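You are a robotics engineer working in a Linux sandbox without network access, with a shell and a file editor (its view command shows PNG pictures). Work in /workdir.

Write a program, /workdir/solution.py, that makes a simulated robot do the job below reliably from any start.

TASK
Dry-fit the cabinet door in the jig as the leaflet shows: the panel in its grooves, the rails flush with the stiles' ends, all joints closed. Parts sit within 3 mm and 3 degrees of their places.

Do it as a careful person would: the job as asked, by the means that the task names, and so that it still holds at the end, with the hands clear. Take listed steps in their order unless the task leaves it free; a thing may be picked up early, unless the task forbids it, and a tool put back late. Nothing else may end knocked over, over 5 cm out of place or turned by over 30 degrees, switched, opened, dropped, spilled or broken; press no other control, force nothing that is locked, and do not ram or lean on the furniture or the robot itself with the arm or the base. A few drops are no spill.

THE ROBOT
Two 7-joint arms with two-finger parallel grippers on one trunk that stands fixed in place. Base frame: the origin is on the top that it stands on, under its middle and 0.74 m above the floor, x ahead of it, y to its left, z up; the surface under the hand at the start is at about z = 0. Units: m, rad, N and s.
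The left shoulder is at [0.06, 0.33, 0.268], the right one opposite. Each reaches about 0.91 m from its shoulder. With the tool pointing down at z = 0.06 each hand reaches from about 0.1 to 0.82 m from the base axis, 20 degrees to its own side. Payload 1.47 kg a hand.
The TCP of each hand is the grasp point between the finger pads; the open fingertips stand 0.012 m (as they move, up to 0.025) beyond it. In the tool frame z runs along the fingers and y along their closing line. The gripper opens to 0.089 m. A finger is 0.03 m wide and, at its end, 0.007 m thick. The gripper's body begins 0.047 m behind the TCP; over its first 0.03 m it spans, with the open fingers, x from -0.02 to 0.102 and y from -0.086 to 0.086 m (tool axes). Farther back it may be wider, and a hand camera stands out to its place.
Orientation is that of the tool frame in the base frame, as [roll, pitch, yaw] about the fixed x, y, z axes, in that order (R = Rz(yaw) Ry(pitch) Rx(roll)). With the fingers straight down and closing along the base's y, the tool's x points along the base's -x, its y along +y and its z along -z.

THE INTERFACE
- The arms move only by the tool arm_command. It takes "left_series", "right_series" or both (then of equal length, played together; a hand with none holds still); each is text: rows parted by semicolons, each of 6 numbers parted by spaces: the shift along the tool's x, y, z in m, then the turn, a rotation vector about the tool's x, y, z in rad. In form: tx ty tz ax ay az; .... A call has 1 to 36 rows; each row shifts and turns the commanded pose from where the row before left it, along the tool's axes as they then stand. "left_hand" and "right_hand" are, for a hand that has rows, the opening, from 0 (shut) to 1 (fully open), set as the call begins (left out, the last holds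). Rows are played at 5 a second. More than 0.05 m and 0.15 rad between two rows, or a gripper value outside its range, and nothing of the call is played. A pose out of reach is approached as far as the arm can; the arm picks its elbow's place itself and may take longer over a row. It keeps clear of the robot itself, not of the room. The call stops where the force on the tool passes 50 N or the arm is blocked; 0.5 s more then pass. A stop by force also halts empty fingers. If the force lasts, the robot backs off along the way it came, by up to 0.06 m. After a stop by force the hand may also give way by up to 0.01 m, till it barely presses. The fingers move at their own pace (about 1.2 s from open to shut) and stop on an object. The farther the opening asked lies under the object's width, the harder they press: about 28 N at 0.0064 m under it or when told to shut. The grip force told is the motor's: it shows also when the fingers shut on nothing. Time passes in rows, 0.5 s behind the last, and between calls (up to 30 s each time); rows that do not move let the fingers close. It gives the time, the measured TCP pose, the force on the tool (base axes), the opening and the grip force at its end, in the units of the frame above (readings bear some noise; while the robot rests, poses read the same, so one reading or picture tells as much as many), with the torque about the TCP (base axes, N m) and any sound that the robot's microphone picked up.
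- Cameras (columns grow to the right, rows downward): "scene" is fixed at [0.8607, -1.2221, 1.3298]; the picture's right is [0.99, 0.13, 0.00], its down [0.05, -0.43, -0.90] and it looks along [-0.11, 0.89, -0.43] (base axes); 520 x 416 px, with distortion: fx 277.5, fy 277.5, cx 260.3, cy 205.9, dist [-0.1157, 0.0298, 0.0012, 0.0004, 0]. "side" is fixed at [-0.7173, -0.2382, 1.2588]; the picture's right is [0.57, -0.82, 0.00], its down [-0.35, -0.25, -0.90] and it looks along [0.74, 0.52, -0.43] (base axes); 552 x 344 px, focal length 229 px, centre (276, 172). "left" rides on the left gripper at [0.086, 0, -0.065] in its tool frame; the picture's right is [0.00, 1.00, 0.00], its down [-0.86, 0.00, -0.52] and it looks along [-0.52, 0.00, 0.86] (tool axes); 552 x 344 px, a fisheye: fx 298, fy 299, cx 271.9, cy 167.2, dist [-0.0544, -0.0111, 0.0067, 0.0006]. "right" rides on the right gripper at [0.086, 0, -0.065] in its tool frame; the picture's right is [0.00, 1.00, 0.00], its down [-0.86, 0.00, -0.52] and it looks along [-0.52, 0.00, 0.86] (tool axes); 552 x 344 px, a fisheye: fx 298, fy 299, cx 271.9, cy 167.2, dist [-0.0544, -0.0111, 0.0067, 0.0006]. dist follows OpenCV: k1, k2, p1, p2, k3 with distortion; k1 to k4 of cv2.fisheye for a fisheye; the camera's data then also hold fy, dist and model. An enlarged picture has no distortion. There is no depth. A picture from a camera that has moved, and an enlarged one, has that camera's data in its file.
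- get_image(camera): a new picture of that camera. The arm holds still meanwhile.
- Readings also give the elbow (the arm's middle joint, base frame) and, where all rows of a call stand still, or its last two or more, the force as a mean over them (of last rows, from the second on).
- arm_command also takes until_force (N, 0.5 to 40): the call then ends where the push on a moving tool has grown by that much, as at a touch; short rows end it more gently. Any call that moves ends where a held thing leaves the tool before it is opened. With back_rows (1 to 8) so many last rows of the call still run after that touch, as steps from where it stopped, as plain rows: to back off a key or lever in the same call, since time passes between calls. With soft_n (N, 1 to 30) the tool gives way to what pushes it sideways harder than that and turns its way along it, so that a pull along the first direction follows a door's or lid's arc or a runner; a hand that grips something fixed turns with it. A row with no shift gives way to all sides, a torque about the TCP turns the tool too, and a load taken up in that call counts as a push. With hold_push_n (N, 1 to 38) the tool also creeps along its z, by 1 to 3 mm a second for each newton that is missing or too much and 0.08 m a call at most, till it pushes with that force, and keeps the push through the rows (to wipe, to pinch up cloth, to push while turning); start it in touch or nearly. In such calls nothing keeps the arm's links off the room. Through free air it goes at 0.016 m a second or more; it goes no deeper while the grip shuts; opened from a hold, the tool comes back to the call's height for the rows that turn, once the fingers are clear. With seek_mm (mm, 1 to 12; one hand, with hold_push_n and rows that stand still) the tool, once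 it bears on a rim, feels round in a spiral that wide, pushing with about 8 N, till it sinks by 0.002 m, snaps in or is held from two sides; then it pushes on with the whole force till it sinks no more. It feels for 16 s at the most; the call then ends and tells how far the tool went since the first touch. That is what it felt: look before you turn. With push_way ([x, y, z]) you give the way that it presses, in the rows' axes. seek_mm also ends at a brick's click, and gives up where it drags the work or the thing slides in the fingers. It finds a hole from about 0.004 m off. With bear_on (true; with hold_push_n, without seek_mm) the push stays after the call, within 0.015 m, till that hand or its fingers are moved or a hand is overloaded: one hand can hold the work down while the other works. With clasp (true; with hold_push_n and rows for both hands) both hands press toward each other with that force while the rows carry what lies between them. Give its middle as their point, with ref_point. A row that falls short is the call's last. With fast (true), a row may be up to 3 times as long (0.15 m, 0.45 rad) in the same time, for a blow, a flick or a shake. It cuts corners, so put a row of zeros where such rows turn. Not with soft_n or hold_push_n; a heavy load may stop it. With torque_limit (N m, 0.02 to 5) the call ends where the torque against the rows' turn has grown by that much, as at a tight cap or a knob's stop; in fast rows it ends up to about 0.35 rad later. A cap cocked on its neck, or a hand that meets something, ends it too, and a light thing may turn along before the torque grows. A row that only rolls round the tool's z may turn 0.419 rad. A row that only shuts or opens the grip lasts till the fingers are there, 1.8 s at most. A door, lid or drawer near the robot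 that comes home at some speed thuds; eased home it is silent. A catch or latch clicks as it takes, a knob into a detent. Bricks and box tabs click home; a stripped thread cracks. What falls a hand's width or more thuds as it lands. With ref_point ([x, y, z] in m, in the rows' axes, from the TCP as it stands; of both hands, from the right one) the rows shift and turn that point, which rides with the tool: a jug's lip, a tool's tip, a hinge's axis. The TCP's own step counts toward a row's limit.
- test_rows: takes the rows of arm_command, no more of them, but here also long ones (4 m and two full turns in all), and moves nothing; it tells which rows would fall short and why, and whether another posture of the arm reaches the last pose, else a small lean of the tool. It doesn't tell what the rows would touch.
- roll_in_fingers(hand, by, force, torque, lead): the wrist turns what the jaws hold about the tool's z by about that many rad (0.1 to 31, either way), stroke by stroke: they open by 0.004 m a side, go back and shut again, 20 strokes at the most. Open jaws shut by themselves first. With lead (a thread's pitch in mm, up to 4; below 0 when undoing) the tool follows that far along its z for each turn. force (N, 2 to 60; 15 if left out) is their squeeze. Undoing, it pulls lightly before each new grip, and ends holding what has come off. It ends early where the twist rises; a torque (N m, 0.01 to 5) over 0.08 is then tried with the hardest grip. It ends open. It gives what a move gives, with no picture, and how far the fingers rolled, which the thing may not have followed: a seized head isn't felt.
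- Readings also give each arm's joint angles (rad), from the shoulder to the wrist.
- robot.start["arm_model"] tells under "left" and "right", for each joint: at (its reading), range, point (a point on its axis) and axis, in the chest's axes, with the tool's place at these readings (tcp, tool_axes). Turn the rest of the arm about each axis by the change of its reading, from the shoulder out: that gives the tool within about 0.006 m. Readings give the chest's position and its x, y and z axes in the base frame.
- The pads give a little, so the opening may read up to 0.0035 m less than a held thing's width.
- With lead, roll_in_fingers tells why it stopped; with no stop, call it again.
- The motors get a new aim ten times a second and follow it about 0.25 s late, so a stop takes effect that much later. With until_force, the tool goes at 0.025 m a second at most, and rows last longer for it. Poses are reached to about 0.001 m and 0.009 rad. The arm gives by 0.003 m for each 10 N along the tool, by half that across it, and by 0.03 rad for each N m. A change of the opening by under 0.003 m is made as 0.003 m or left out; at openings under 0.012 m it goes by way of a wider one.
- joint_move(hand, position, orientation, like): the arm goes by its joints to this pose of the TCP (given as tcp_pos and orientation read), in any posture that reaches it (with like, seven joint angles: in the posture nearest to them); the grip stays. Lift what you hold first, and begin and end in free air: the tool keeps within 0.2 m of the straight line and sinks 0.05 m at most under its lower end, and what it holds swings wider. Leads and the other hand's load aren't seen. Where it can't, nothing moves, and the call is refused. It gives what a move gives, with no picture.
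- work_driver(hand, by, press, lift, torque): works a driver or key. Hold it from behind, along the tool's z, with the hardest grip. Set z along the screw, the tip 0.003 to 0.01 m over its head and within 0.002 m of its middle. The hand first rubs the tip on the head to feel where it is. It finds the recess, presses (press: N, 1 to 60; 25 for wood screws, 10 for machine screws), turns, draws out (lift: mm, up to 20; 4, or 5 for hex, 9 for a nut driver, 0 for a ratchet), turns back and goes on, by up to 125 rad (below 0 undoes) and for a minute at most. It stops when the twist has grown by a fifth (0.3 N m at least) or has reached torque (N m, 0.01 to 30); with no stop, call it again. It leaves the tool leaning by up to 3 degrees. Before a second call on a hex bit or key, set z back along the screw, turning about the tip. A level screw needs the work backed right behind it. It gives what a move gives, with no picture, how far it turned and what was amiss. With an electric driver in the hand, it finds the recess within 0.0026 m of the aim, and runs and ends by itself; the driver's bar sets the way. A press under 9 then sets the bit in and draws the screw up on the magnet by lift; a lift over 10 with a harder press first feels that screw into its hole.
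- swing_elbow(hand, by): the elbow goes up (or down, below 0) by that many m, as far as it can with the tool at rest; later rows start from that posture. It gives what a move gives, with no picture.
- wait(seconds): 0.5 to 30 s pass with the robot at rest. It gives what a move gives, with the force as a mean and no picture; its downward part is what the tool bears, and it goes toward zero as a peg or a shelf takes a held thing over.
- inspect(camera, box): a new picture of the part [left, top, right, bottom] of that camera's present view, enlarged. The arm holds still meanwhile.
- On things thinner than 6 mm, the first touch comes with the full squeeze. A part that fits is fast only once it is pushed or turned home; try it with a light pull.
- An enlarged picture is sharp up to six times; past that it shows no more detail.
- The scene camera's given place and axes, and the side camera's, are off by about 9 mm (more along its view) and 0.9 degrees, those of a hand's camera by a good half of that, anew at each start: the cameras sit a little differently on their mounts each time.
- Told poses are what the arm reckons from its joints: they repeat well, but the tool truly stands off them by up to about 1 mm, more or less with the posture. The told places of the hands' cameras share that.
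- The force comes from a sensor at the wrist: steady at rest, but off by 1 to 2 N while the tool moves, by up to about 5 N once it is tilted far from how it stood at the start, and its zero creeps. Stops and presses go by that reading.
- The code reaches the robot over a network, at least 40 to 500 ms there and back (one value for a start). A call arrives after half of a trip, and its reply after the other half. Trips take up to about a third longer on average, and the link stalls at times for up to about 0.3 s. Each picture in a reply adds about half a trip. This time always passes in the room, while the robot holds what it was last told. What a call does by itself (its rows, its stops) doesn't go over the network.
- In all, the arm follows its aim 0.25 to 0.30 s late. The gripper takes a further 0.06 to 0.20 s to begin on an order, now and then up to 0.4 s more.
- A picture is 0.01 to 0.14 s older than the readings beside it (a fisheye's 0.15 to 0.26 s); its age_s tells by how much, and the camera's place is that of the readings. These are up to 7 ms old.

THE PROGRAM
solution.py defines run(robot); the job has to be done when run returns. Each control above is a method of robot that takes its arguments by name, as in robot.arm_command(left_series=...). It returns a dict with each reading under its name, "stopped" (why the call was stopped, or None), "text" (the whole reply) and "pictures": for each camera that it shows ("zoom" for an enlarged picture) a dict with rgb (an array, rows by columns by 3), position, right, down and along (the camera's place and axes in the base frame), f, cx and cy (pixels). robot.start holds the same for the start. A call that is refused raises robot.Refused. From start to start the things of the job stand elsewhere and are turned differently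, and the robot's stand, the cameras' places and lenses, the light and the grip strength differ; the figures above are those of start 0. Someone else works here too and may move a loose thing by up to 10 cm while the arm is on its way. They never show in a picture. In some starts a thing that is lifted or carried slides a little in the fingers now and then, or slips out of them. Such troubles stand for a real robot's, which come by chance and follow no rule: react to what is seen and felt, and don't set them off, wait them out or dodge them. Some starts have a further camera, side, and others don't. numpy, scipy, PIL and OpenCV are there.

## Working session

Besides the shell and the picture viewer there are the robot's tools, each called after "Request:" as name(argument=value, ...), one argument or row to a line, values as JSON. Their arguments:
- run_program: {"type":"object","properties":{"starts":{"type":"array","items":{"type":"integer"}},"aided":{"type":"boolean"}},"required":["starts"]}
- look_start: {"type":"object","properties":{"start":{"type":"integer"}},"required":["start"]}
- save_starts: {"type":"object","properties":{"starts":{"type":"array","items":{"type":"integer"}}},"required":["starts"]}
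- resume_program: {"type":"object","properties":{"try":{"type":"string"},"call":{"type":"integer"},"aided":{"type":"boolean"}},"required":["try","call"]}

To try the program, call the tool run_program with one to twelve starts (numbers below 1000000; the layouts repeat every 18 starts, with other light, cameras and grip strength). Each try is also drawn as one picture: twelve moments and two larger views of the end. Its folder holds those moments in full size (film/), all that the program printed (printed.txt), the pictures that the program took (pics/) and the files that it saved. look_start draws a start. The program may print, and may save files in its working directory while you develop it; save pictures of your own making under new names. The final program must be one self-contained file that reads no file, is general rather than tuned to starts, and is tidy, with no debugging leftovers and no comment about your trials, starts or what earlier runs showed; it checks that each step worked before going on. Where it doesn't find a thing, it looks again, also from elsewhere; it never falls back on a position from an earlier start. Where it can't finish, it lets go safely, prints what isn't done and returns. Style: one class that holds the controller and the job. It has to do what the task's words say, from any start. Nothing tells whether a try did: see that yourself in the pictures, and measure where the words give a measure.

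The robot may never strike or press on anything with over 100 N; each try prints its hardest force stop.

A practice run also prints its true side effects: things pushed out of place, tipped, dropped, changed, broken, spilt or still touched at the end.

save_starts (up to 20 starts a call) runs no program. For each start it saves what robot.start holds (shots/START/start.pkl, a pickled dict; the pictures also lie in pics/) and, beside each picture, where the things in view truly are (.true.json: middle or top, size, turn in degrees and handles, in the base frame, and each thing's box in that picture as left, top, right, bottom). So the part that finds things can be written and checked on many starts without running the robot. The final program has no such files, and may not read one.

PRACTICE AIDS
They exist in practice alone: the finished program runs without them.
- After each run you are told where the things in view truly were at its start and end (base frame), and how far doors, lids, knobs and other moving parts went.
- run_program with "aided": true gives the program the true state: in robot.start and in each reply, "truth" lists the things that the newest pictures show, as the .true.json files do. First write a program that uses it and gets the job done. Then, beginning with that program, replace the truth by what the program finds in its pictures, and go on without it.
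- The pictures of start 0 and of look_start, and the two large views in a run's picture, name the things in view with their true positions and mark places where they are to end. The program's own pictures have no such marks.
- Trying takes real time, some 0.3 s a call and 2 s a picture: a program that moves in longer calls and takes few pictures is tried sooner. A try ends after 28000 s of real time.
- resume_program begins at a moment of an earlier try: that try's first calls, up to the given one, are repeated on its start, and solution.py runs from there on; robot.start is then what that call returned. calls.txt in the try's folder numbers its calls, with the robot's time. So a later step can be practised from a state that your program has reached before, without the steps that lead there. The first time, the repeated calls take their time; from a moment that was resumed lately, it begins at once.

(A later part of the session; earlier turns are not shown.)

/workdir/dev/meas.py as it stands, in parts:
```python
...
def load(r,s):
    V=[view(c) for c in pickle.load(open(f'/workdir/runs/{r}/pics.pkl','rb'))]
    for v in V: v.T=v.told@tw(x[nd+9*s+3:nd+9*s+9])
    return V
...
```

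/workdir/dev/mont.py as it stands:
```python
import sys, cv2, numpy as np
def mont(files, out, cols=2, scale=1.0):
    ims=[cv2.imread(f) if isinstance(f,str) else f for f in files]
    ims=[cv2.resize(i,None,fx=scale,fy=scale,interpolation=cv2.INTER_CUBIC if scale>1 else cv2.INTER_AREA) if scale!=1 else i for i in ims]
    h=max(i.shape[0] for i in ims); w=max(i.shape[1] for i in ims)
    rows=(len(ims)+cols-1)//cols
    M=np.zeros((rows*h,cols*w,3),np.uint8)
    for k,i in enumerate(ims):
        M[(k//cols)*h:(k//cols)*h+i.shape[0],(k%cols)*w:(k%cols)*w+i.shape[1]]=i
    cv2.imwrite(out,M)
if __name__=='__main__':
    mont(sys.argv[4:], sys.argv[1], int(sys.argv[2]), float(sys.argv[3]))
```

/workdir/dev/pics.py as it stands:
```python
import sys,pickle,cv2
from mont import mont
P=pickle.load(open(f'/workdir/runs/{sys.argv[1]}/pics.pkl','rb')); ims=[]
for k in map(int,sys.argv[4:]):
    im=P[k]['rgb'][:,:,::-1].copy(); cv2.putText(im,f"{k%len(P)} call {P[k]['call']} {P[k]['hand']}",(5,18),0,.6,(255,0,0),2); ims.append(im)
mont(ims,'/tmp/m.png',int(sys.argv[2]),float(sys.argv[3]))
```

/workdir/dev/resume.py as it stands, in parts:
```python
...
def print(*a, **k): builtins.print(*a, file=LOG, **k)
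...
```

Request:
run_program(
  starts=[340,341,342,343,344,345,346,347,348,349,350,351],
)

```text
start 340: the program ran to its end; ended at 5234 s after 2110 calls; force stops 0; side effects: none; picture: runs/050_start340/film.png
truly, at the start (base frame, m): door jig middle [0.455, 0.062, 0.055], turned 92.0 degrees; grooved stile middle [0.435, -0.13, 0.029], turned -2.0 degrees; tenoned rail middle [0.36, 0.395, 0.047], turned -65.0 degrees; tenoned rail middle [0.588, 0.302, 0.047], turned -149.0 degrees; thin door panel middle [0.44, 0.372, 0.056], turned 90.0 degrees; grooved stile middle [0.485, -0.311, 0.038], turned 166.0 degrees; leaflet middle [0.177, -0.046, 0.133], turned 87.0 degrees; rail board middle [0.485, 0.372, 0.012], turned 90.0 degrees
truly, at the end (base frame, m): door jig middle [0.455, 0.062, 0.055], turned 92.0 degrees; grooved stile middle [0.455, 0.062, 0.049], turned 92.0 degrees; tenoned rail middle [0.458, -0.03, 0.115], turned 92.0 degrees; tenoned rail middle [0.451, 0.154, 0.115], turned -88.0 degrees; thin door panel middle [0.454, 0.061, 0.114], turned 92.0 degrees; grooved stile middle [0.455, 0.062, 0.182], turned -88.0 degrees; stile board middle [0.494, -0.276, 0.011], turned 76.0 degrees; rail board middle [0.493, 0.369, 0.012], turned 89.0 degrees
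602 Setback: the panel slipped out of the left hand.
   drag left panel [0.445 0.452 0.025] to [0.49 0.56] -0.0 2 [-0.1  0.  -1. ] 0.0 4
   nudged None [-0.8 -0.1 0.2|2 1 2]
   drag left panel [0.477 0.478 0.022] to [0.47 0.56] 0.0 2 [-0.  -0.1 -1. ] 0.0 4
   nudged None [0.5 -0.6 -1.0|0 -5 -2]
   drag left board [ 0.489  0.37  -0.   ] to [0.559 0.37 ] -0.0 2 [ 0.  0. -1.] 0.048
   drag left board [ 0.559  0.371 -0.   ] to [0.449 0.371] 0.0 2 [ 0.  0. -1.] 0.048 
   drag left panel [0.496 0.54  0.003] to [0.578 0.106] 0.09 39 [-0.  -0.1 -1. ] 0.06
   drag left panel [0.611 0.37  0.003] to [0.579 0.086] 0.07 21 [ 0.1 -0.1 -1. ] 0.08
   drag left panel [0.516 0.119 0.032] to [0.59 0.1 ] -0.0 2 [-0.3 -0.  -1. ] 0.08 4
   drag left panel [0.519 0.119 0.031] to [0.59 0.1 ] 0.0 2 [-0.2 -0.  -1. ] 0.08 4
   drag left panel [0.523 0.118 0.03 ] to [0.59 0.1 ] 0.0 2 [-0.2 -0.  -1. ] 0.08 4
   drag left panel [0.524 0.118 0.029] to [0.59 0.1 ] -0.0 2 [-0.2 -0.  -1. ] 0.08 4
   drag left panel [0.526 0.118 0.029] to [0.59 0.1 ] -0.0 2 [-0.2  0.  -1. ] 0.08 4
   drag left panel [0.53  0.117 0.027] to [ 0.59 -0.12] -0.0 2 [-0.5 -0.5 -0.7] 0.0 2
   nudged None [-0.7 1.0 -1.5|-5 -3 1]
   drag left panel [0.551 0.081 0.01 ] to [0.59 0.06] 0.0 2 [-0.  0. -1.] 0.08 1
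The door is dry-fitted.
<235><236><237><238>   drag left board [ 0.449  0.369 -0.   ] to [0.489 0.37 ] 0.03 2

start 341: the program ran to its end; ended at 1979 s after 770 calls; force stops 0; side effects: none; picture: runs/050_start341/film.png
truly, at the start (base frame, m): door jig middle [0.475, -0.006, 0.055], turned -169.0 degrees; grooved stile middle [0.442, -0.203, 0.037], turned -30.0 degrees; tenoned rail middle [0.631, 0.34, 0.047], turned 99.0 degrees; tenoned rail middle [0.513, 0.494, 0.047], turned -170.0 degrees; thin door panel middle [0.444, 0.301, 0.056], turned 65.0 degrees; grooved stile middle [0.476, -0.323, 0.038], turned 175.0 degrees; leaflet middle [0.198, 0.042, 0.133], turned 88.0 degrees; stile board middle [0.479, -0.288, 0.011], turned 85.0 degrees; rail board middle [0.484, 0.282, 0.012], turned 65.0 degrees
truly, at the end (base frame, m): door jig middle [0.475, -0.006, 0.055], turned -169.0 degrees; grooved stile middle [0.475, -0.006, 0.049], turned 11.0 degrees; tenoned rail middle [0.384, -0.024, 0.115], turned 11.0 degrees; tenoned rail middle [0.565, 0.011, 0.115], turned -169.0 degrees; thin door panel middle [0.473, -0.007, 0.114], turned 11.0 degrees; grooved stile middle [0.474, -0.006, 0.182], turned -169.0 degrees; stile board middle [0.479, -0.289, 0.011], turned 85.0 degrees; rail board middle [0.487, 0.281, 0.012], turned 66.0 degrees
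283 Setback: the stile slipped out of the right hand.
583 Setback: the panel slipped out of the right hand.
The door is dry-fitted.

start 342: the program ran to its end; ended at 4577 s after 2154 calls; force stops 0; side effects: none; picture: runs/050_start342/film.png
truly, at the start (base frame, m): door jig middle [0.466, 0.02, 0.055], turned -102.0 degrees; grooved stile middle [0.539, -0.248, 0.038], turned -179.0 degrees; tenoned rail middle [0.585, 0.444, 0.047], turned 179.0 degrees; tenoned rail middle [0.362, 0.337, 0.015], turned -174.0 degrees; thin door panel middle [0.43, 0.389, 0.056], turned 86.0 degrees; grooved stile middle [0.518, -0.283, 0.038], turned -180.0 degrees; leaflet middle [0.197, 0.043, 0.133], turned 80.0 degrees; rail board middle [0.475, 0.386, 0.012], turned 86.0 degrees; stile board middle [0.518, -0.248, 0.011], turned 90.0 degrees
truly, at the end (base frame, m): door jig middle [0.466, 0.02, 0.055], turned -102.0 degrees; grooved stile middle [0.466, 0.02, 0.049], turned 78.0 degrees; tenoned rail middle [0.486, 0.11, 0.115], turned -102.0 degrees; tenoned rail middle [0.446, -0.07, 0.115], turned 78.0 degrees; thin door panel middle [0.425, 0.403, 0.056], turned 87.0 degrees; grooved stile middle [0.518, -0.283, 0.038], turned -180.0 degrees; rail board middle [0.474, 0.387, 0.012], turned 87.0 degrees; stile board middle [0.518, -0.248, 0.011], turned 90.0 degrees
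305 Setback: the stile slipped out of the right hand.
542 Setback: the bottom stile does not go in.
602 Setback: the stile slipped out of the right hand.
873 Setback: the rail slipped out of the left hand.
976 Setback: no rail can be grasped.
1312 Setback: no rail can be grasped.
   drag right rail [0.351 0.333 0.01 ] to [0.33 0.38] -0.0 2 [ 0.   0.4 -0.9] 0.032 1
1721 Setback: the rail slipped out of the left hand.
2111 Setback: the panel does not go in.
2142 Setback: the panel slipped out of the left hand.
Giving up: the panel slipped out of the left hand. Not done: panel, top stile, the la

start 343: the program ran to its end; ended at 1983 s after 958 calls; force stops 0; side effects: none; picture: runs/050_start343/film.png
truly, at the start (base frame, m): door jig middle [0.529, 0.128, 0.055], turned -2.0 degrees; grooved stile middle [0.508, -0.056, 0.029], turned 4.0 degrees; tenoned rail middle [0.379, 0.455, 0.047], turned -105.0 degrees; tenoned rail middle [0.472, 0.571, 0.051], turned 94.0 degrees; thin door panel middle [0.443, 0.493, 0.056], turned 89.0 degrees; grooved stile middle [0.498, -0.202, 0.038], turned -179.0 degrees; leaflet middle [0.19, 0.045, 0.133], turned 98.0 degrees; stile board middle [0.498, -0.167, 0.011], turned 91.0 degrees
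truly, at the end (base frame, m): door jig middle [0.529, 0.128, 0.055], turned -2.0 degrees; grooved stile middle [0.529, 0.128, 0.049], turned -2.0 degrees; tenoned rail middle [0.438, 0.13, 0.115], turned -2.0 degrees; tenoned rail middle [0.621, 0.126, 0.115], turned 178.0 degrees; thin door panel middle [0.529, 0.128, 0.114], turned -1.0 degrees; grooved stile middle [0.528, 0.128, 0.182], turned 178.0 degrees; rail board middle [0.491, 0.492, 0.012], turned 89.0 degrees; stile board middle [0.498, -0.168, 0.011], turned 90.0 degrees
313 Setback: the stile slipped out of the right hand.
447 Setback: the rail slipped out of the left hand.
662 Setback: the rail slipped out of the right hand.
The door is dry-fitted.

start 344: the program ran to its end; ended at 1734 s after 829 calls; force stops 0; side effects: none; picture: runs/050_start344/film.png
truly, at the start (base frame, m): door jig middle [0.502, 0.016, 0.055], turned 163.0 degrees; grooved stile middle [0.525, -0.197, 0.034], turned -41.0 degrees; tenoned rail middle [0.35, 0.405, 0.047], turned -109.0 degrees; tenoned rail middle [0.451, 0.393, 0.051], turned -70.0 degrees; thin door panel middle [0.417, 0.403, 0.056], turned 110.0 degrees; grooved stile middle [0.461, -0.32, 0.038], turned 156.0 degrees; leaflet middle [0.184, -0.006, 0.133], turned 93.0 degrees; stile board middle [0.475, -0.288, 0.011], turned 66.0 degrees
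truly, at the end (base frame, m): door jig middle [0.502, 0.016, 0.055], turned 163.0 degrees; grooved stile middle [0.502, 0.016, 0.049], turned -17.0 degrees; tenoned rail middle [0.59, -0.011, 0.115], turned 163.0 degrees; tenoned rail middle [0.415, 0.043, 0.115], turned -17.0 degrees; thin door panel middle [0.503, 0.016, 0.114], turned -17.0 degrees; grooved stile middle [0.502, 0.017, 0.182], turned 163.0 degrees; rail board middle [0.463, 0.419, 0.012], turned 110.0 degrees; stile board middle [0.475, -0.288, 0.011], turned 66.0 degrees
truly, parts that move: work light head turns from 0 (shut) to 60 (open) degrees: 0 at the start, 0 to 0 on the way, 0 at the end
The door is dry-fitted.

start 345: the program ran to its end; ended at 1724 s after 747 calls; force stops 0; side effects: none; picture: runs/050_start345/film.png
truly, at the start (base frame, m): 
truly, at the end (base frame, m): door jig middle [0.524, 0.01, 0.055], turned 146.0 degrees; grooved stile middle [0.524, 0.01, 0.049], turned 146.0 degrees; tenoned rail middle [0.448, 0.06, 0.115], turned -34.0 degrees; tenoned rail middle [0.601, -0.042, 0.115], turned 146.0 degrees; thin door panel middle [0.524, 0.009, 0.114], turned -34.0 degrees; grooved stile middle [0.523, 0.01, 0.182], turned 146.0 degrees; rail board middle [0.475, 0.424, 0.012], turned 73.0 degrees; stile board middle [0.507, -0.289, 0.011], turned 74.0 degrees
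   drag left rail [0.361 0.41  0.014] to [0.31 0.44] -0.0 2 [ 0.3 -0.5 -0.9] 0.056 6
The door is dry-fitted.

start 346: the program ran to its end; ended at 1747 s after 730 calls; force stops 0; side effects: none; picture: runs/050_start346/film.png
truly, at the start (base frame, m): door jig middle [0.503, 0.039, 0.055], turned -91.0 degrees; grooved stile middle [0.452, -0.171, 0.029], turned 6.0 degrees; tenoned rail middle [0.367, 0.371, 0.047], turned -97.0 degrees; tenoned rail middle [0.463, 0.261, 0.014], turned 101.0 degrees; thin door panel middle [0.444, 0.387, 0.056], turned 92.0 degrees; grooved stile middle [0.516, -0.335, 0.038], turned -179.0 degrees; leaflet middle [0.206, 0.033, 0.133], turned 92.0 degrees; stile board middle [0.516, -0.3, 0.011], turned 91.0 degrees
truly, at the end (base frame, m): door jig middle [0.503, 0.039, 0.055], turned -91.0 degrees; grooved stile middle [0.503, 0.04, 0.049], turned 89.0 degrees; tenoned rail middle [0.505, 0.131, 0.115], turned -91.0 degrees; tenoned rail middle [0.502, -0.053, 0.115], turned 89.0 degrees; thin door panel middle [0.503, 0.037, 0.114], turned 89.0 degrees; grooved stile middle [0.503, 0.04, 0.182], turned -91.0 degrees; rail board middle [0.489, 0.389, 0.012], turned 92.0 degrees; stile board middle [0.516, -0.3, 0.011], turned 91.0 degrees
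truly, parts that move: work light head turns from 0 (shut) to 60 (open) degrees: 0 at the start, 0 to 0 on the way, 0 at the end
411 Setback: the rail is no longer where it was.
The door is dry-fitted.

start 347: the program ran to its end; ended at 1512 s after 655 calls; force stops 0; side effects: none; picture: runs/050_start347/film.png
truly, at the start (base frame, m): door jig middle [0.45, 0.02, 0.055], turned 25.0 degrees; grooved stile middle [0.435, -0.205, 0.01], turned 14.0 degrees; tenoned rail middle [0.611, 0.449, 0.047], turned 74.0 degrees; tenoned rail middle [0.586, 0.337, 0.047], turned 83.0 degrees; thin door panel middle [0.421, 0.341, 0.056], turned 114.0 degrees; grooved stile middle [0.511, -0.339, 0.038], turned -161.0 degrees; leaflet middle [0.174, 0.041, 0.133], turned 89.0 degrees; rail board middle [0.462, 0.359, 0.012], turned 114.0 degrees; stile board middle [0.5, -0.306, 0.011], turned 109.0 degrees
truly, at the end (base frame, m): door jig middle [0.45, 0.02, 0.055], turned 25.0 degrees; grooved stile middle [0.45, 0.02, 0.049], turned 25.0 degrees; tenoned rail middle [0.367, -0.02, 0.115], turned 25.0 degrees; tenoned rail middle [0.534, 0.059, 0.115], turned -155.0 degrees; thin door panel middle [0.45, 0.019, 0.114], turned 25.0 degrees; grooved stile middle [0.451, 0.02, 0.182], turned -155.0 degrees; rail board middle [0.462, 0.359, 0.012], turned 113.0 degrees; stile board middle [0.5, -0.306, 0.011], turned 109.0 degrees
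The door is dry-fitted.

start 348: the program ran to its end; ended at 2202 s after 1039 calls; force stops 0; side effects: none; picture: runs/050_start348/film.png
truly, at the start (base frame, m): door jig middle [0.446, 0.035, 0.055], turned 143.0 degrees; grooved stile middle [0.511, -0.151, 0.029], turned 175.0 degrees; tenoned rail middle [0.359, 0.338, 0.047], turned 43.0 degrees; tenoned rail middle [0.613, 0.275, 0.047], turned 58.0 degrees; thin door panel middle [0.42, 0.349, 0.056], turned 82.0 degrees; grooved stile middle [0.505, -0.344, 0.038], turned -171.0 degrees; leaflet middle [0.165, 0.003, 0.133], turned 87.0 degrees; rail board middle [0.465, 0.343, 0.012], turned 82.0 degrees
truly, at the end (base frame, m): door jig middle [0.446, 0.035, 0.055], turned 143.0 degrees; grooved stile middle [0.446, 0.035, 0.049], turned 143.0 degrees; tenoned rail middle [0.374, 0.091, 0.115], turned -38.0 degrees; tenoned rail middle [0.519, -0.021, 0.115], turned 142.0 degrees; thin door panel middle [0.446, 0.035, 0.114], turned -38.0 degrees; grooved stile middle [0.446, 0.036, 0.182], turned 142.0 degrees; stile board middle [0.499, -0.31, 0.011], turned 99.0 degrees; rail board middle [0.464, 0.343, 0.012], turned 83.0 degrees
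279 Setback: the stile slipped out of the right hand.
457 Setback: the bottom stile does not go in.
633 Setback: the bottom stile does not go in.
The door is dry-fitted.

start 349: the program ran to its end; ended at 1663 s after 616 calls; force stops 0; side effects: none; picture: runs/050_start349/film.png
truly, at the start (base frame, m): door jig middle [0.477, -0.062, 0.055], turned 173.0 degrees; grooved stile middle [0.485, -0.388, 0.029], turned 167.0 degrees; tenoned rail middle [0.604, 0.239, 0.047], turned -56.0 degrees; tenoned rail middle [0.491, 0.42, 0.042], turned -86.0 degrees; thin door panel middle [0.456, 0.387, 0.056], turned 94.0 degrees; grooved stile middle [0.547, -0.285, 0.038], turned -177.0 degrees; leaflet middle [0.169, 0.016, 0.133], turned 88.0 degrees; stile board middle [0.545, -0.25, 0.011], turned 93.0 degrees
truly, at the end (base frame, m): door jig middle [0.477, -0.062, 0.055], turned 173.0 degrees; grooved stile middle [0.477, -0.062, 0.049], turned 173.0 degrees; tenoned rail middle [0.569, -0.074, 0.115], turned 173.0 degrees; tenoned rail middle [0.386, -0.051, 0.115], turned -8.0 degrees; thin door panel middle [0.477, -0.062, 0.114], turned -7.0 degrees; grooved stile middle [0.477, -0.062, 0.182], turned 173.0 degrees; rail board middle [0.504, 0.391, 0.012], turned 94.0 degrees; stile board middle [0.545, -0.25, 0.011], turned 93.0 degrees
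The door is dry-fitted.

start 350: the program ran to its end; ended at 1428 s after 593 calls; force stops 0; side effects: none; picture: runs/050_start350/film.png
truly, at the start (base frame, m): door jig middle [0.499, 0.01, 0.055], turned 126.0 degrees; grooved stile middle [0.542, -0.356, 0.029], turned 179.0 degrees; tenoned rail middle [0.628, 0.252, 0.047], turned 96.0 degrees; tenoned rail middle [0.406, 0.293, 0.047], turned 24.0 degrees; thin door panel middle [0.432, 0.387, 0.056], turned 112.0 degrees; grooved stile middle [0.47, -0.284, 0.038], turned -177.0 degrees; leaflet middle [0.208, 0.033, 0.133], turned 89.0 degrees; rail board middle [0.473, 0.404, 0.012], turned 112.0 degrees; stile board middle [0.468, -0.249, 0.011], turned 93.0 degrees
truly, at the end (base frame, m): door jig middle [0.499, 0.01, 0.055], turned 126.0 degrees; grooved stile middle [0.499, 0.009, 0.182], turned 126.0 degrees; tenoned rail middle [0.445, 0.084, 0.115], turned -54.0 degrees; tenoned rail middle [0.553, -0.064, 0.115], turned 127.0 degrees; thin door panel middle [0.499, 0.01, 0.114], turned 126.0 degrees; grooved stile middle [0.5, 0.009, 0.049], turned 126.0 degrees; rail board middle [0.473, 0.404, 0.012], turned 112.0 degrees; stile board middle [0.468, -0.249, 0.011], turned 93.0 degrees
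The door is dry-fitted.

start 351: the program ran to its end; ended at 2690 s after 1344 calls; force stops 0; side effects: none; picture: runs/050_start351/film.png
truly, at the start (base frame, m): door jig middle [0.478, 0.121, 0.055], turned 172.0 degrees; grooved stile middle [0.551, -0.152, 0.035], turned 46.0 degrees; tenoned rail middle [0.531, 0.495, 0.047], turned -42.0 degrees; tenoned rail middle [0.357, 0.276, 0.015], turned 1.0 degrees; thin door panel middle [0.418, 0.355, 0.056], turned 90.0 degrees; grooved stile middle [0.524, -0.296, 0.038], turned 175.0 degrees; leaflet middle [0.197, 0.014, 0.133], turned 92.0 degrees; stile board middle [0.527, -0.261, 0.011], turned 85.0 degrees; rail board middle [0.463, 0.355, 0.012], turned 90.0 degrees
truly, at the end (base frame, m): door jig middle [0.478, 0.121, 0.055], turned 172.0 degrees; grooved stile middle [0.478, 0.121, 0.049], turned -8.0 degrees; tenoned rail middle [0.57, 0.108, 0.115], turned 172.0 degrees; tenoned rail middle [0.387, 0.134, 0.115], turned -8.0 degrees; thin door panel middle [0.478, 0.121, 0.114], turned -8.0 degrees; grooved stile middle [0.478, 0.121, 0.182], turned 172.0 degrees; rail board middle [0.465, 0.356, 0.012], turned 90.0 degrees; stile board middle [0.527, -0.261, 0.011], turned 85.0 degrees
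truly, parts that move: work light head turns from 0 (shut) to 60 (open) degrees: 0 at the start, 0 to 0 on the way, 0 at the end
308 Setback: the rail slipped out of the left hand.
420 Setback: the rail slipped out of the right hand.
619 Setback: the rail slipped out of the left hand.
713 Setback: the rail slipped out of the right hand.
The door is dry-fitted.
```

```bash
cd /workdir && grep -n "" runs/050_start348/log.txt | cut -c1-190 | grep -v "find panel\|find rail" | sed -n 8,95p
```

```text
8:   find stile [0.25, 0.21]
12:<21><22><23><24>   find stile [0.85, 0.81, 0.81]
13:   find stile [0.81, 0.81, 0.76]
14:<25><26><27>   examine stile 0.85 [-0.8 -0.5 -0.7|-11 0 1]
15:266 bottom stile r w19 o[45, 45] t[ 0  0 10] lean0 c3 None
16:<28>   sight right 0.86 [-0.1 -0.8 -0.2|-0 0 -0]
17:<29>   sight right 0.78 [-0.1 -0.1 0.0|-0 0 -0]
18:   gripped 0.0189 [-0.3, 0.5, 0.3] [-0.7 -0.2 1.4|-3 0 -5]
19:   weight stile 2.3 False
20:279 Setback: the stile slipped out of the right hand.
21:<30><31>(jig 0.80)<32><33><34><35>   find stile [0.84, 0.83, 0.82]
22:   find stile [0.63, 0.63, 0.56]
23:<36><37><38>   examine stile 0.87 [0.5 -2.3 -8.3|22 1 -0]
24:326 bottom stile r w19 o[45, 45] t[ 0  0 10] lean0 c3 None
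25:<39>   sight right 0.84 [0.1 0.8 -0.2|0 -0 -0]
26:<40>   sight right 0.78 [0.1 0.4 0.1|0 -0 -0]
27:   gripped 0.0189 [-0.8, 0.3, 0.0] [-0.1 0.8 0.7|2 2 -6]
28:   weight stile 1.6 False
29:<41><42>(jig 0.77)   gauge 0.69 [0.66, 0.78] slip [-0.6 1.2 -0.7|-2 -3 1] off [0.3 0.3 29.3|-4 -4 -3]
30:<43><44>(jig 0.77)   gauge 0.81 [0.74, 0.77] slip [0.2 0.3 1.6|1 -0 -2] off [-0.4 -1.0 2.8|-3 -3 1]
31:<45><46>(jig 0.75)   gauge 0.8 [0.68, 0.75] slip [-0.2 0.3 -0.4|1 -3 -4] off [-0.2 0.9 -0.6|2 0 -7]
32:   lower 0 0 [1.1 1.1 -25.3|0 -5 -0] [-0.3, 0.4, -1.5] [-0.11, -0.01, -0.05] True
33:<47><48>(jig 0.70)   gauge 0.8 [0.58, 0.74] slip [0.5 0.2 -1.4|-0 2 -3] short 24.1
34:<49><50>(jig 0.74)   gauge 0.73 [0.66, 0.76] slip [5.5 -0.5 1.9|2 -1 -1] off [5.5 0.5 30.1|2 -4 -9]
35:<51><52>(jig 0.74)   gauge 0.75 [0.59, 0.76] slip [-6.9 0.2 -1.5|-0 -3 -2] off [-7.0 1.2 -0.8|4 -5 2]
36:<53><54>(jig 0.73)   gauge 0.81 [0.65, 0.76] slip [0.8 -0.2 1.4|1 2 1] off [0.7 -2.1 1.5|-2 7 3]
37:<55><56>(jig 0.73)   gauge 0.78 [0.58, 0.75] slip [-0.4 0.0 -2.0|0 -2 -1] off [-0.5 1.1 -0.6|5 -7 -2]
38:   lower 0 0 [1.0 -0.5 -28.0|2 3 0] [-0.4, 0.6, -2.0] [-0.14, -0.06, -0.02] True
39:<57><58>(jig 0.74)   gauge 0.82 [0.73, 0.77] slip [0.6 0.3 0.0|-1 -1 -1] short 26.8
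40:<59><60>(jig 0.75)   gauge 0.76 [0.63, 0.76] slip [-0.7 -0.4 2.0|0 7 1] off [-1.0 1.2 33.7|-4 8 1]
41:<61><62>(jig 0.75)   gauge 0.81 [0.78, 0.77] slip [0.8 -0.0 -0.5|1 -4 -1] off [0.2 -1.4 -0.4|-1 -4 11]
42:   lower 0 1 [0.4 0.4 -26.9|1 -1 3] [-0.5, 0.6, -1.6] [-0.11, -0.06, -0.03] True
43:<63><64>(jig 0.75)   gauge 0.83 [0.72, 0.8] slip [0.0 0.6 -1.2|-1 -3 -1] short 26.7
44:<65><66>(jig 0.74)   gauge 0.82 [0.64, 0.79] slip [-0.2 -0.5 2.2|2 6 3] off [0.6 -1.6 32.1|-0 -1 -10]
45:<67><68>(jig 0.75)   gauge 0.78 [0.58, 0.76] slip [0.9 0.1 -2.2|0 -4 -1] off [0.4 1.0 -1.0|2 -5 -3]
46:   lower 0 -1 [-0.3 0.4 -24.2|-12 8 0] [-0.7, 0.2, -0.3] [-0.15, -0.02, -0.07] True
47:<69><70>(jig 0.75)   gauge 0.81 [0.66, 0.75] slip [0.2 0.3 0.3|-0 6 -2] short 24.9
48:<71><72>(jig 0.72)   gauge 0.71 [0.65, 0.77] slip [-0.6 -0.3 0.9|0 15 2] off [2.8 0.1 28.7|7 21 11]
49:<73><74>(jig 0.77)   gauge 0.75 [0.63, 0.79] slip [0.4 0.1 0.3|1 -14 0] off [0.6 -0.5 0.3|-4 -11 -5]
50:   lower 1 0 [-0.9 0.1 -26.2|-2 0 -3] [-3.5, 1.6, -0.3] [-0.16, -0.06, -0.07] True
51:<75><76>(jig 0.77)   gauge 0.71 [0.73, 0.79] slip [0.2 -0.2 0.5|-1 -7 -3] short 27.5
52:<77><78>(jig 0.74)   gauge 0.83 [0.61, 0.76] slip [-1.1 -0.1 0.1|1 2 1] off [-3.2 0.0 30.5|2 -4 -1]
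53:<79><80>(jig 0.75)   gauge 0.81 [0.65, 0.76] slip [-0.2 -0.1 -0.5|1 -1 0] off [-0.1 -0.6 -0.1|2 -5 -1]
54:   lower -1 0 [0.8 1.1 -24.5|-4 -0 9] [1.8, -2.0, -0.3] [-0.15, 0.02, -0.18] True
55:<81><82>(jig 0.80)   gauge 0.82 [0.75, 0.78] slip [0.3 0.3 -1.2|-1 -6 -2] short 24.0
56:457 Setback: the bottom stile does not go in.
57:<83><84>(jig 0.80)<85><86><87><88>   find stile [0.85, 0.85, 0.76]
58:   find stile [0.85, 0.85, 0.71]
59:<89><90><91>   examine stile 0.9 [-0.0 0.2 0.2|2 1 -2]
60:507 bottom stile r w19 o[45, 45] t[ 0  0 10] lean0 c3 None
61:<92>   sight right 0.86 [0.2 0.9 -0.1|-0 -0 0]
62:<93>   sight right 0.82 [0.1 0.4 0.1|0 -0 -0]
63:   gripped 0.0189 [-0.3, 1.1, 0.0] [-0.1 -0.5 1.5|1 6 -1]
64:   weight stile 2.0 False
65:<94><95>(jig 0.81)   gauge 0.79 [0.79, 0.78] slip [-0.0 0.7 -1.2|-1 7 -4] off [0.3 -1.3 29.3|-4 9 -4]
66:<96><97>(jig 0.76)   gauge 0.82 [0.82, 0.75] slip [0.2 0.8 -4.8|0 -15 -3] off [-0.2 0.7 -4.3|1 -17 1]
67:<98><99>(jig 0.74)   gauge 0.79 [0.65, 0.77] slip [-0.2 -0.0 0.7|1 -1 -2] off [0.5 0.5 0.4|-1 -4 -12]
68:   lower 0 0 [0.9 1.3 -24.6|-3 1 4] [-1.1, 0.4, -1.4] [-0.22, -0.01, -0.07] True
69:<100><101>(jig 0.75)   gauge 0.81 [0.67, 0.75] slip [0.4 0.1 -1.8|0 5 -1] short 24.0
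70:<102><103>(jig 0.75)   gauge 0.81 [0.62, 0.76] slip [-0.8 -0.1 2.0|1 -4 -1] off [-1.7 0.3 30.1|4 3 -10]
71:<104><105>(jig 0.73)   gauge 0.81 [0.8, 0.76] slip [0.8 -0.1 -1.2|2 2 -1] off [-0.6 -0.7 0.6|-2 -1 12]
72:   lower 0 0 [0.6 0.8 -24.4|-3 3 -1] [-1.7, -0.3, -1.6] [-0.18, -0.09, -0.03] True
73:<106><107>(jig 0.78)   gauge 0.8 [0.7, 0.78] slip [0.1 0.1 -0.5|-0 -2 -1] short 23.2
74:<108><109>(jig 0.76)   gauge 0.76 [0.6, 0.77] slip [0.2 0.2 1.0|0 4 0] off [1.2 2.4 29.4|3 0 -11]
75:<110><111>(jig 0.74)   gauge 0.75 [0.65, 0.79] slip [0.1 -0.1 0.5|1 0 1] off [-0.2 -1.0 1.0|1 1 4]
76:   lower 0 1 [0.4 -0.6 -28.3|-1 3 -3] [-1.1, 0.7, -0.3] [-0.2, -0.13, -0.01] True
77:<112><113>(jig 0.73)   gauge 0.78 [0.7, 0.79] slip [-0.2 -0.2 -2.1|0 5 1] short 27.6
78:<114><115>(jig 0.74)   gauge 0.85 [0.85, 0.78] slip [-0.0 -0.1 -3.9|1 0 -0] off [-0.3 -2.8 27.2|2 8 13]
79:<116><117>(jig 0.74)   gauge 0.81 [0.81, 0.76] slip [-0.0 0.1 -1.3|1 -4 1] off [-0.0 -0.0 -0.4|-1 -2 -7]
80:   lower 0 -1 [0.2 0.0 -23.6|-3 5 2] [-0.7, 0.2, -1.8] [-0.09, -0.06, -0.03] True
81:<118><119>(jig 0.76)   gauge 0.83 [0.72, 0.76] slip [0.5 -0.1 -0.6|0 6 -0] short 23.0
82:<120><121>(jig 0.75)   gauge 0.78 [0.69, 0.76] slip [-1.4 0.0 1.3|0 12 -0] off [0.9 2.0 27.1|-0 10 -11]
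83:<122><123>(jig 0.73)   gauge 0.82 [0.81, 0.75] slip [0.7 -0.3 -0.6|2 -10 -0] off [-0.1 -1.1 1.4|-3 -4 11]
84:   lower 1 0 [0.1 -0.3 -25.7|-2 -2 4] [-2.1, 0.5, -1.0] [-0.09, -0.04, -0.02] True
85:<124><125>(jig 0.74)   gauge 0.75 [0.69, 0.78] slip [1.5 0.5 -0.6|-1 -5 0] short 25.0
86:<126><127>(jig 0.76)   gauge 0.76 [0.66, 0.78] slip [-1.7 -0.4 2.2|1 -0 -1] off [-3.0 1.0 31.0|1 -9 -15]
87:<128><129>(jig 0.77)   gauge 0.75 [0.78, 0.79] slip [0.6 0.3 -1.9|0 -0 0] off [-0.0 -0.4 -0.1|5 5 16]
88:   lower -1 0 [0.4 0.5 -24.9|-8 6 -3] [-1.1, -0.4, -1.0] [-0.18, -0.04, -0.06] True
89:<130><131>(jig 0.79)   gauge 0.78 [0.66, 0.81] slip [-1.2 -0.1 -0.4|0 3 -0] short 24.4
90:633 Setback: the bottom stile does not go in.
91:<132><133>(jig 0.80)<134><135><136><137>   find stile [0.88, 0.88, 0.87]
92:   find stile [0.87, 0.78, 0.78]
93:<138><139><140>   examine stile 0.84 [-0.1 -0.6 -0.1|-4 -2 -1]
94:683 bottom stile r w19 o[45, 45] t[ 0  0 10] lean0 c3 None
95:<141>   sight right 0.85 [-0.2 -0.6 -0.2|-0 0 0]
96:<142>   sight right 0.81 [-0.1 -0.2 0.2|-0 0 -0]
97:   gripped 0.0189 [-0.3, 0.4, -0.3] [0.4 0.1 0.5|-3 7 -1]
98:   weight stile 1.1 False
```

```bash
cd /workdir && cat > /tmp/a.py <<'E'
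import sys,pickle,numpy as np
np.set_printoptions(precision=4,suppress=True,linewidth=220)
T=pickle.load(open(f'/workdir/runs/{sys.argv[1]}/trace.pkl','rb')); h=sys.argv[2]
for n,name,s,st in T:
    if int(sys.argv[3])<=n<=int(sys.argv[4]) and st[-1] in('play','force') and 'follow' not in st:
        print(n,np.array(s[h+'_tcp_pos']),s[h+'_contact_force'],s[h+'_torque'],np.round(s[h+'_joint angles'],2),(s['stopped'] or '')[:90],'>'.join(st[-3:-1]))
E
dev/py /tmp/a.py 050_start348 right 328 375; grep -n "" runs/050_start348/log.txt | cut -c1-190 | sed -n 99,108p;  dev/py /tmp/a.py 050_start348 right 690 720
```

```text
330 [ 0.5105 -0.1517  0.1044] [-0.3, 0.4, 0.1] [-0.07, -0.04, -0.03] [ 0.54  0.22 -0.17  2.15  0.06  0.78  0.43]  take>feel
333 [ 0.5106 -0.1515  0.1048] [-0.6, 0.3, 0.2] [-0.07, -0.08, -0.03] [ 0.54  0.22 -0.17  2.15  0.06  0.78  0.43]  take>grip
334 [ 0.5106 -0.1515  0.1048] [-0.4, 0.3, -0.1] [-0.06, -0.05, -0.03] [ 0.54  0.22 -0.17  2.15  0.06  0.78  0.43]  fetch>take
335 [ 0.5112 -0.1529  0.0443] [-0.5, 0.1, 0.2] [-0.05, -0.06, -0.03] [ 0.52  0.34 -0.15  2.19  0.1   0.61  0.39]  take>feel
336 [ 0.5112 -0.1526  0.0444] [-0.8, 0.3, 0.0] [-0.06, -0.1, -0.01] [ 0.52  0.34 -0.15  2.19  0.1   0.61  0.39]  take>grip
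337 [ 0.5115 -0.1521  0.0693] [-0.2, 0.4, -1.9] [-0.08, -0.01, -0.03] [ 0.53  0.29 -0.16  2.17  0.07  0.68  0.42]  lift>feel
338 [ 0.5113 -0.1521  0.0689] [-0.5, 0.2, -1.7] [-0.05, -0.05, -0.04] [ 0.53  0.29 -0.16  2.17  0.07  0.68  0.42]  fetch>lift
339 [ 0.5112 -0.1521  0.1896] [0.0, 0.9, -1.8] [-0.15, 0.0, -0.04] [ 0.53  0.09 -0.16  2.05  0.01  1.    0.46]  rise>feel
346 [0.4473 0.0373 0.162 ] [-0.3, 0.2, -1.7] [-0.05, -0.03, -0.02] [ 0.75  0.28  0.    1.88 -0.    0.98  1.42]  line_up>feel
350 [0.4464 0.0366 0.1594] [-0.5, 0.7, -1.2] [-0.14, -0.07, -0.03] [ 0.76  0.28  0.    1.89 -0.01  0.98  1.42]  line_up>feel
354 [0.4468 0.0378 0.16  ] [-0.4, 0.6, -1.6] [-0.11, -0.06, -0.03] [ 0.76  0.28  0.01  1.89 -0.01  0.98  1.42]  line_up>feel
355 [0.4468 0.0371 0.1442] [-0.6, 0.6, -1.5] [-0.12, -0.07, -0.03] [ 0.76  0.3   0.01  1.91 -0.01  0.94  1.42]  lower>feel
356 [0.4469 0.0371 0.1186] [-1.0, 0.5, -1.5] [-0.1, -0.13, -0.03] [ 0.76  0.33  0.    1.94 -0.02  0.86  1.43]  lower>feel
357 [0.4468 0.0367 0.0951] [-0.5, 0.4, -1.6] [-0.07, -0.06, -0.04] [ 0.75  0.38  0.01  1.96 -0.02  0.82  1.42]  lower>feel
358 [0.4468 0.0359 0.0904] [-0.3, 0.4, -1.5] [-0.11, -0.01, -0.05] [ 0.75  0.38  0.01  1.96 -0.01  0.8   1.41] stopped in row 7 (right hand): the force on the tool changed by as much as was asked; the  lower>feel
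362 [0.4472 0.0369 0.1904] [-0.1, 0.4, -2.3] [-0.08, 0.0, -0.03] [ 0.74  0.24  0.02  1.84 -0.01  1.05  1.41]  rise>feel
367 [0.4519 0.0341 0.1606] [-0.3, 0.9, -1.7] [-0.15, -0.03, -0.03] [ 0.74  0.28  0.01  1.88 -0.01  0.98  1.4 ]  line_up>feel
371 [0.4469 0.0395 0.1615] [-0.2, 0.4, -1.9] [-0.08, -0.02, -0.03] [ 0.75  0.28  0.02  1.89 -0.02  0.97  1.42]  line_up>feel
375 [0.4464 0.0373 0.1603] [0.2, 0.9, -2.0] [-0.15, 0.04, -0.02] [ 0.74  0.28  0.02  1.89 -0.01  0.98  1.41]  line_up>feel
99:<143><144>(jig 0.74)   gauge 0.71 [0.64, 0.77] slip [0.2 -0.9 0.9|1 8 0] off [0.3 -0.5 31.6|1 14 -8]
100:<145><146>(jig 0.77)   gauge 0.73 [0.67, 0.78] slip [-0.7 -0.8 -0.8|0 2 -5] off [-0.6 0.5 -1.0|-4 -1 7]
101:   lower 0 0 [0.1 1.1 0.8|-1 -4 2] [-2.7, -2.1, -1.7] [-0.07, -0.11, -0.12] True
102:<147><148>(jig 0.82)   check bottom stile 0.82 [-0.2 0.1 -1.3|-0 -4 -0]
103:<149><150><151>   examine rail 0.84 [0.7 0.4 0.4|-7 -2 4]
104:732 first rail l w19 o[45, 45] t[  0   0 -17] lean0 c4 None
105:<152>   sight left 0.75 [-0.0 0.7 -0.1|0 -0 -0]
106:<153>   sight left 0.84 [0.4 0.6 -0.3|0 -0 -0]
107:   gripped 0.0189 [1.3, 0.0, -0.1] [0.5 0.3 0.6|3 -0 -5]
108:   weight rail 0.3 False
692 [ 0.5122 -0.1447  0.1049] [-0.6, 0.4, -0.5] [-0.1, -0.07, -0.04] [ 0.66  0.24 -0.28  2.13  0.1   0.79  0.41]  take>grip
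693 [ 0.5122 -0.1447  0.1049] [-0.4, 0.6, -0.6] [-0.13, -0.04, -0.04] [ 0.66  0.24 -0.28  2.13  0.1   0.79  0.41]  fetch>take
694 [ 0.5126 -0.1463  0.0445] [-0.3, 0.3, -0.4] [-0.1, -0.02, -0.04] [ 0.64  0.36 -0.25  2.17  0.14  0.62  0.38]  take>feel
695 [ 0.5126 -0.1463  0.0447] [-0.3, 0.4, -0.3] [-0.1, -0.15, -0.04] [ 0.64  0.36 -0.25  2.17  0.14  0.62  0.38]  take>grip
696 [ 0.5123 -0.1465  0.0692] [-0.7, 0.2, -1.9] [-0.07, -0.07, -0.04] [ 0.65  0.3  -0.26  2.17  0.12  0.68  0.4 ]  lift>feel
697 [ 0.5122 -0.1465  0.0688] [-0.5, 0.5, -1.7] [-0.12, -0.05, -0.05] [ 0.65  0.3  -0.26  2.17  0.12  0.68  0.4 ]  fetch>lift
698 [ 0.5118 -0.1458  0.1896] [-0.5, 0.6, -2.2] [-0.13, -0.05, -0.05] [ 0.65  0.1  -0.27  2.04  0.03  1.    0.46]  rise>feel
705 [0.4469 0.0374 0.1592] [-0.4, 0.5, -2.0] [-0.11, -0.03, -0.05] [ 0.76  0.28  0.01  1.88 -0.02  0.98  1.42]  line_up>feel
709 [0.4474 0.0364 0.1612] [-0.5, 0.2, -2.2] [-0.07, -0.05, -0.04] [ 0.75  0.27  0.01  1.9  -0.01  0.97  1.42]  line_up>feel
710 [0.4466 0.037  0.1432] [-0.7, 0.4, -1.9] [-0.08, -0.08, -0.05] [ 0.76  0.3   0.01  1.91 -0.02  0.94  1.42]  lower>feel
711 [0.4463 0.0368 0.1192] [-0.7, 0.4, -2.0] [-0.1, -0.09, -0.05] [ 0.76  0.33  0.01  1.94 -0.02  0.87  1.43]  lower>feel
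712 [0.4463 0.0367 0.0961] [-0.8, 0.3, -2.4] [-0.09, -0.1, -0.04] [ 0.76  0.37  0.01  1.96 -0.02  0.81  1.43]  lower>feel
713 [0.4464 0.0355 0.0687] [-1.7, -2.7, -0.9] [-0.14, -0.03, -0.21] [ 0.79  0.42 -0.04  1.98  0.    0.74  1.41]  lower>feel
714 [0.4464 0.0358 0.0648] [-2.7, -2.1, -1.7] [-0.07, -0.11, -0.12] [ 0.79  0.43 -0.03  1.98  0.01  0.74  1.41] stopped in row 6 (right hand): the force on the tool changed by as much as was asked; the  lower>feel
715 [0.4467 0.0372 0.0646] [-0.5, -0.3, -0.9] [0.0, -0.05, -0.06] [ 0.79  0.43 -0.03  1.97  0.01  0.74  1.4 ]  release>grip
716 [0.4471 0.0372 0.11  ] [-0.6, 0.3, -0.8] [-0.08, -0.06, -0.03] [ 0.79  0.35 -0.03  1.94  0.    0.85  1.4 ]  set_in>release
717 [0.4467 0.0373 0.1646] [-0.4, 0.4, -0.9] [-0.09, -0.04, -0.04] [ 0.79  0.27 -0.03  1.88  0.    0.99  1.4 ]  rise>feel
718 [0.4467 0.0373 0.1647] [-0.2, 0.5, -0.7] [-0.12, -0.01, -0.04] [ 0.79  0.27 -0.03  1.88  0.    0.99  1.4 ]  set_in>grip
```

```bash
cd /workdir && dev/py dev/pics.py 050_start348 2 1.0 45 46 47 48
```

```text
(no output)
```

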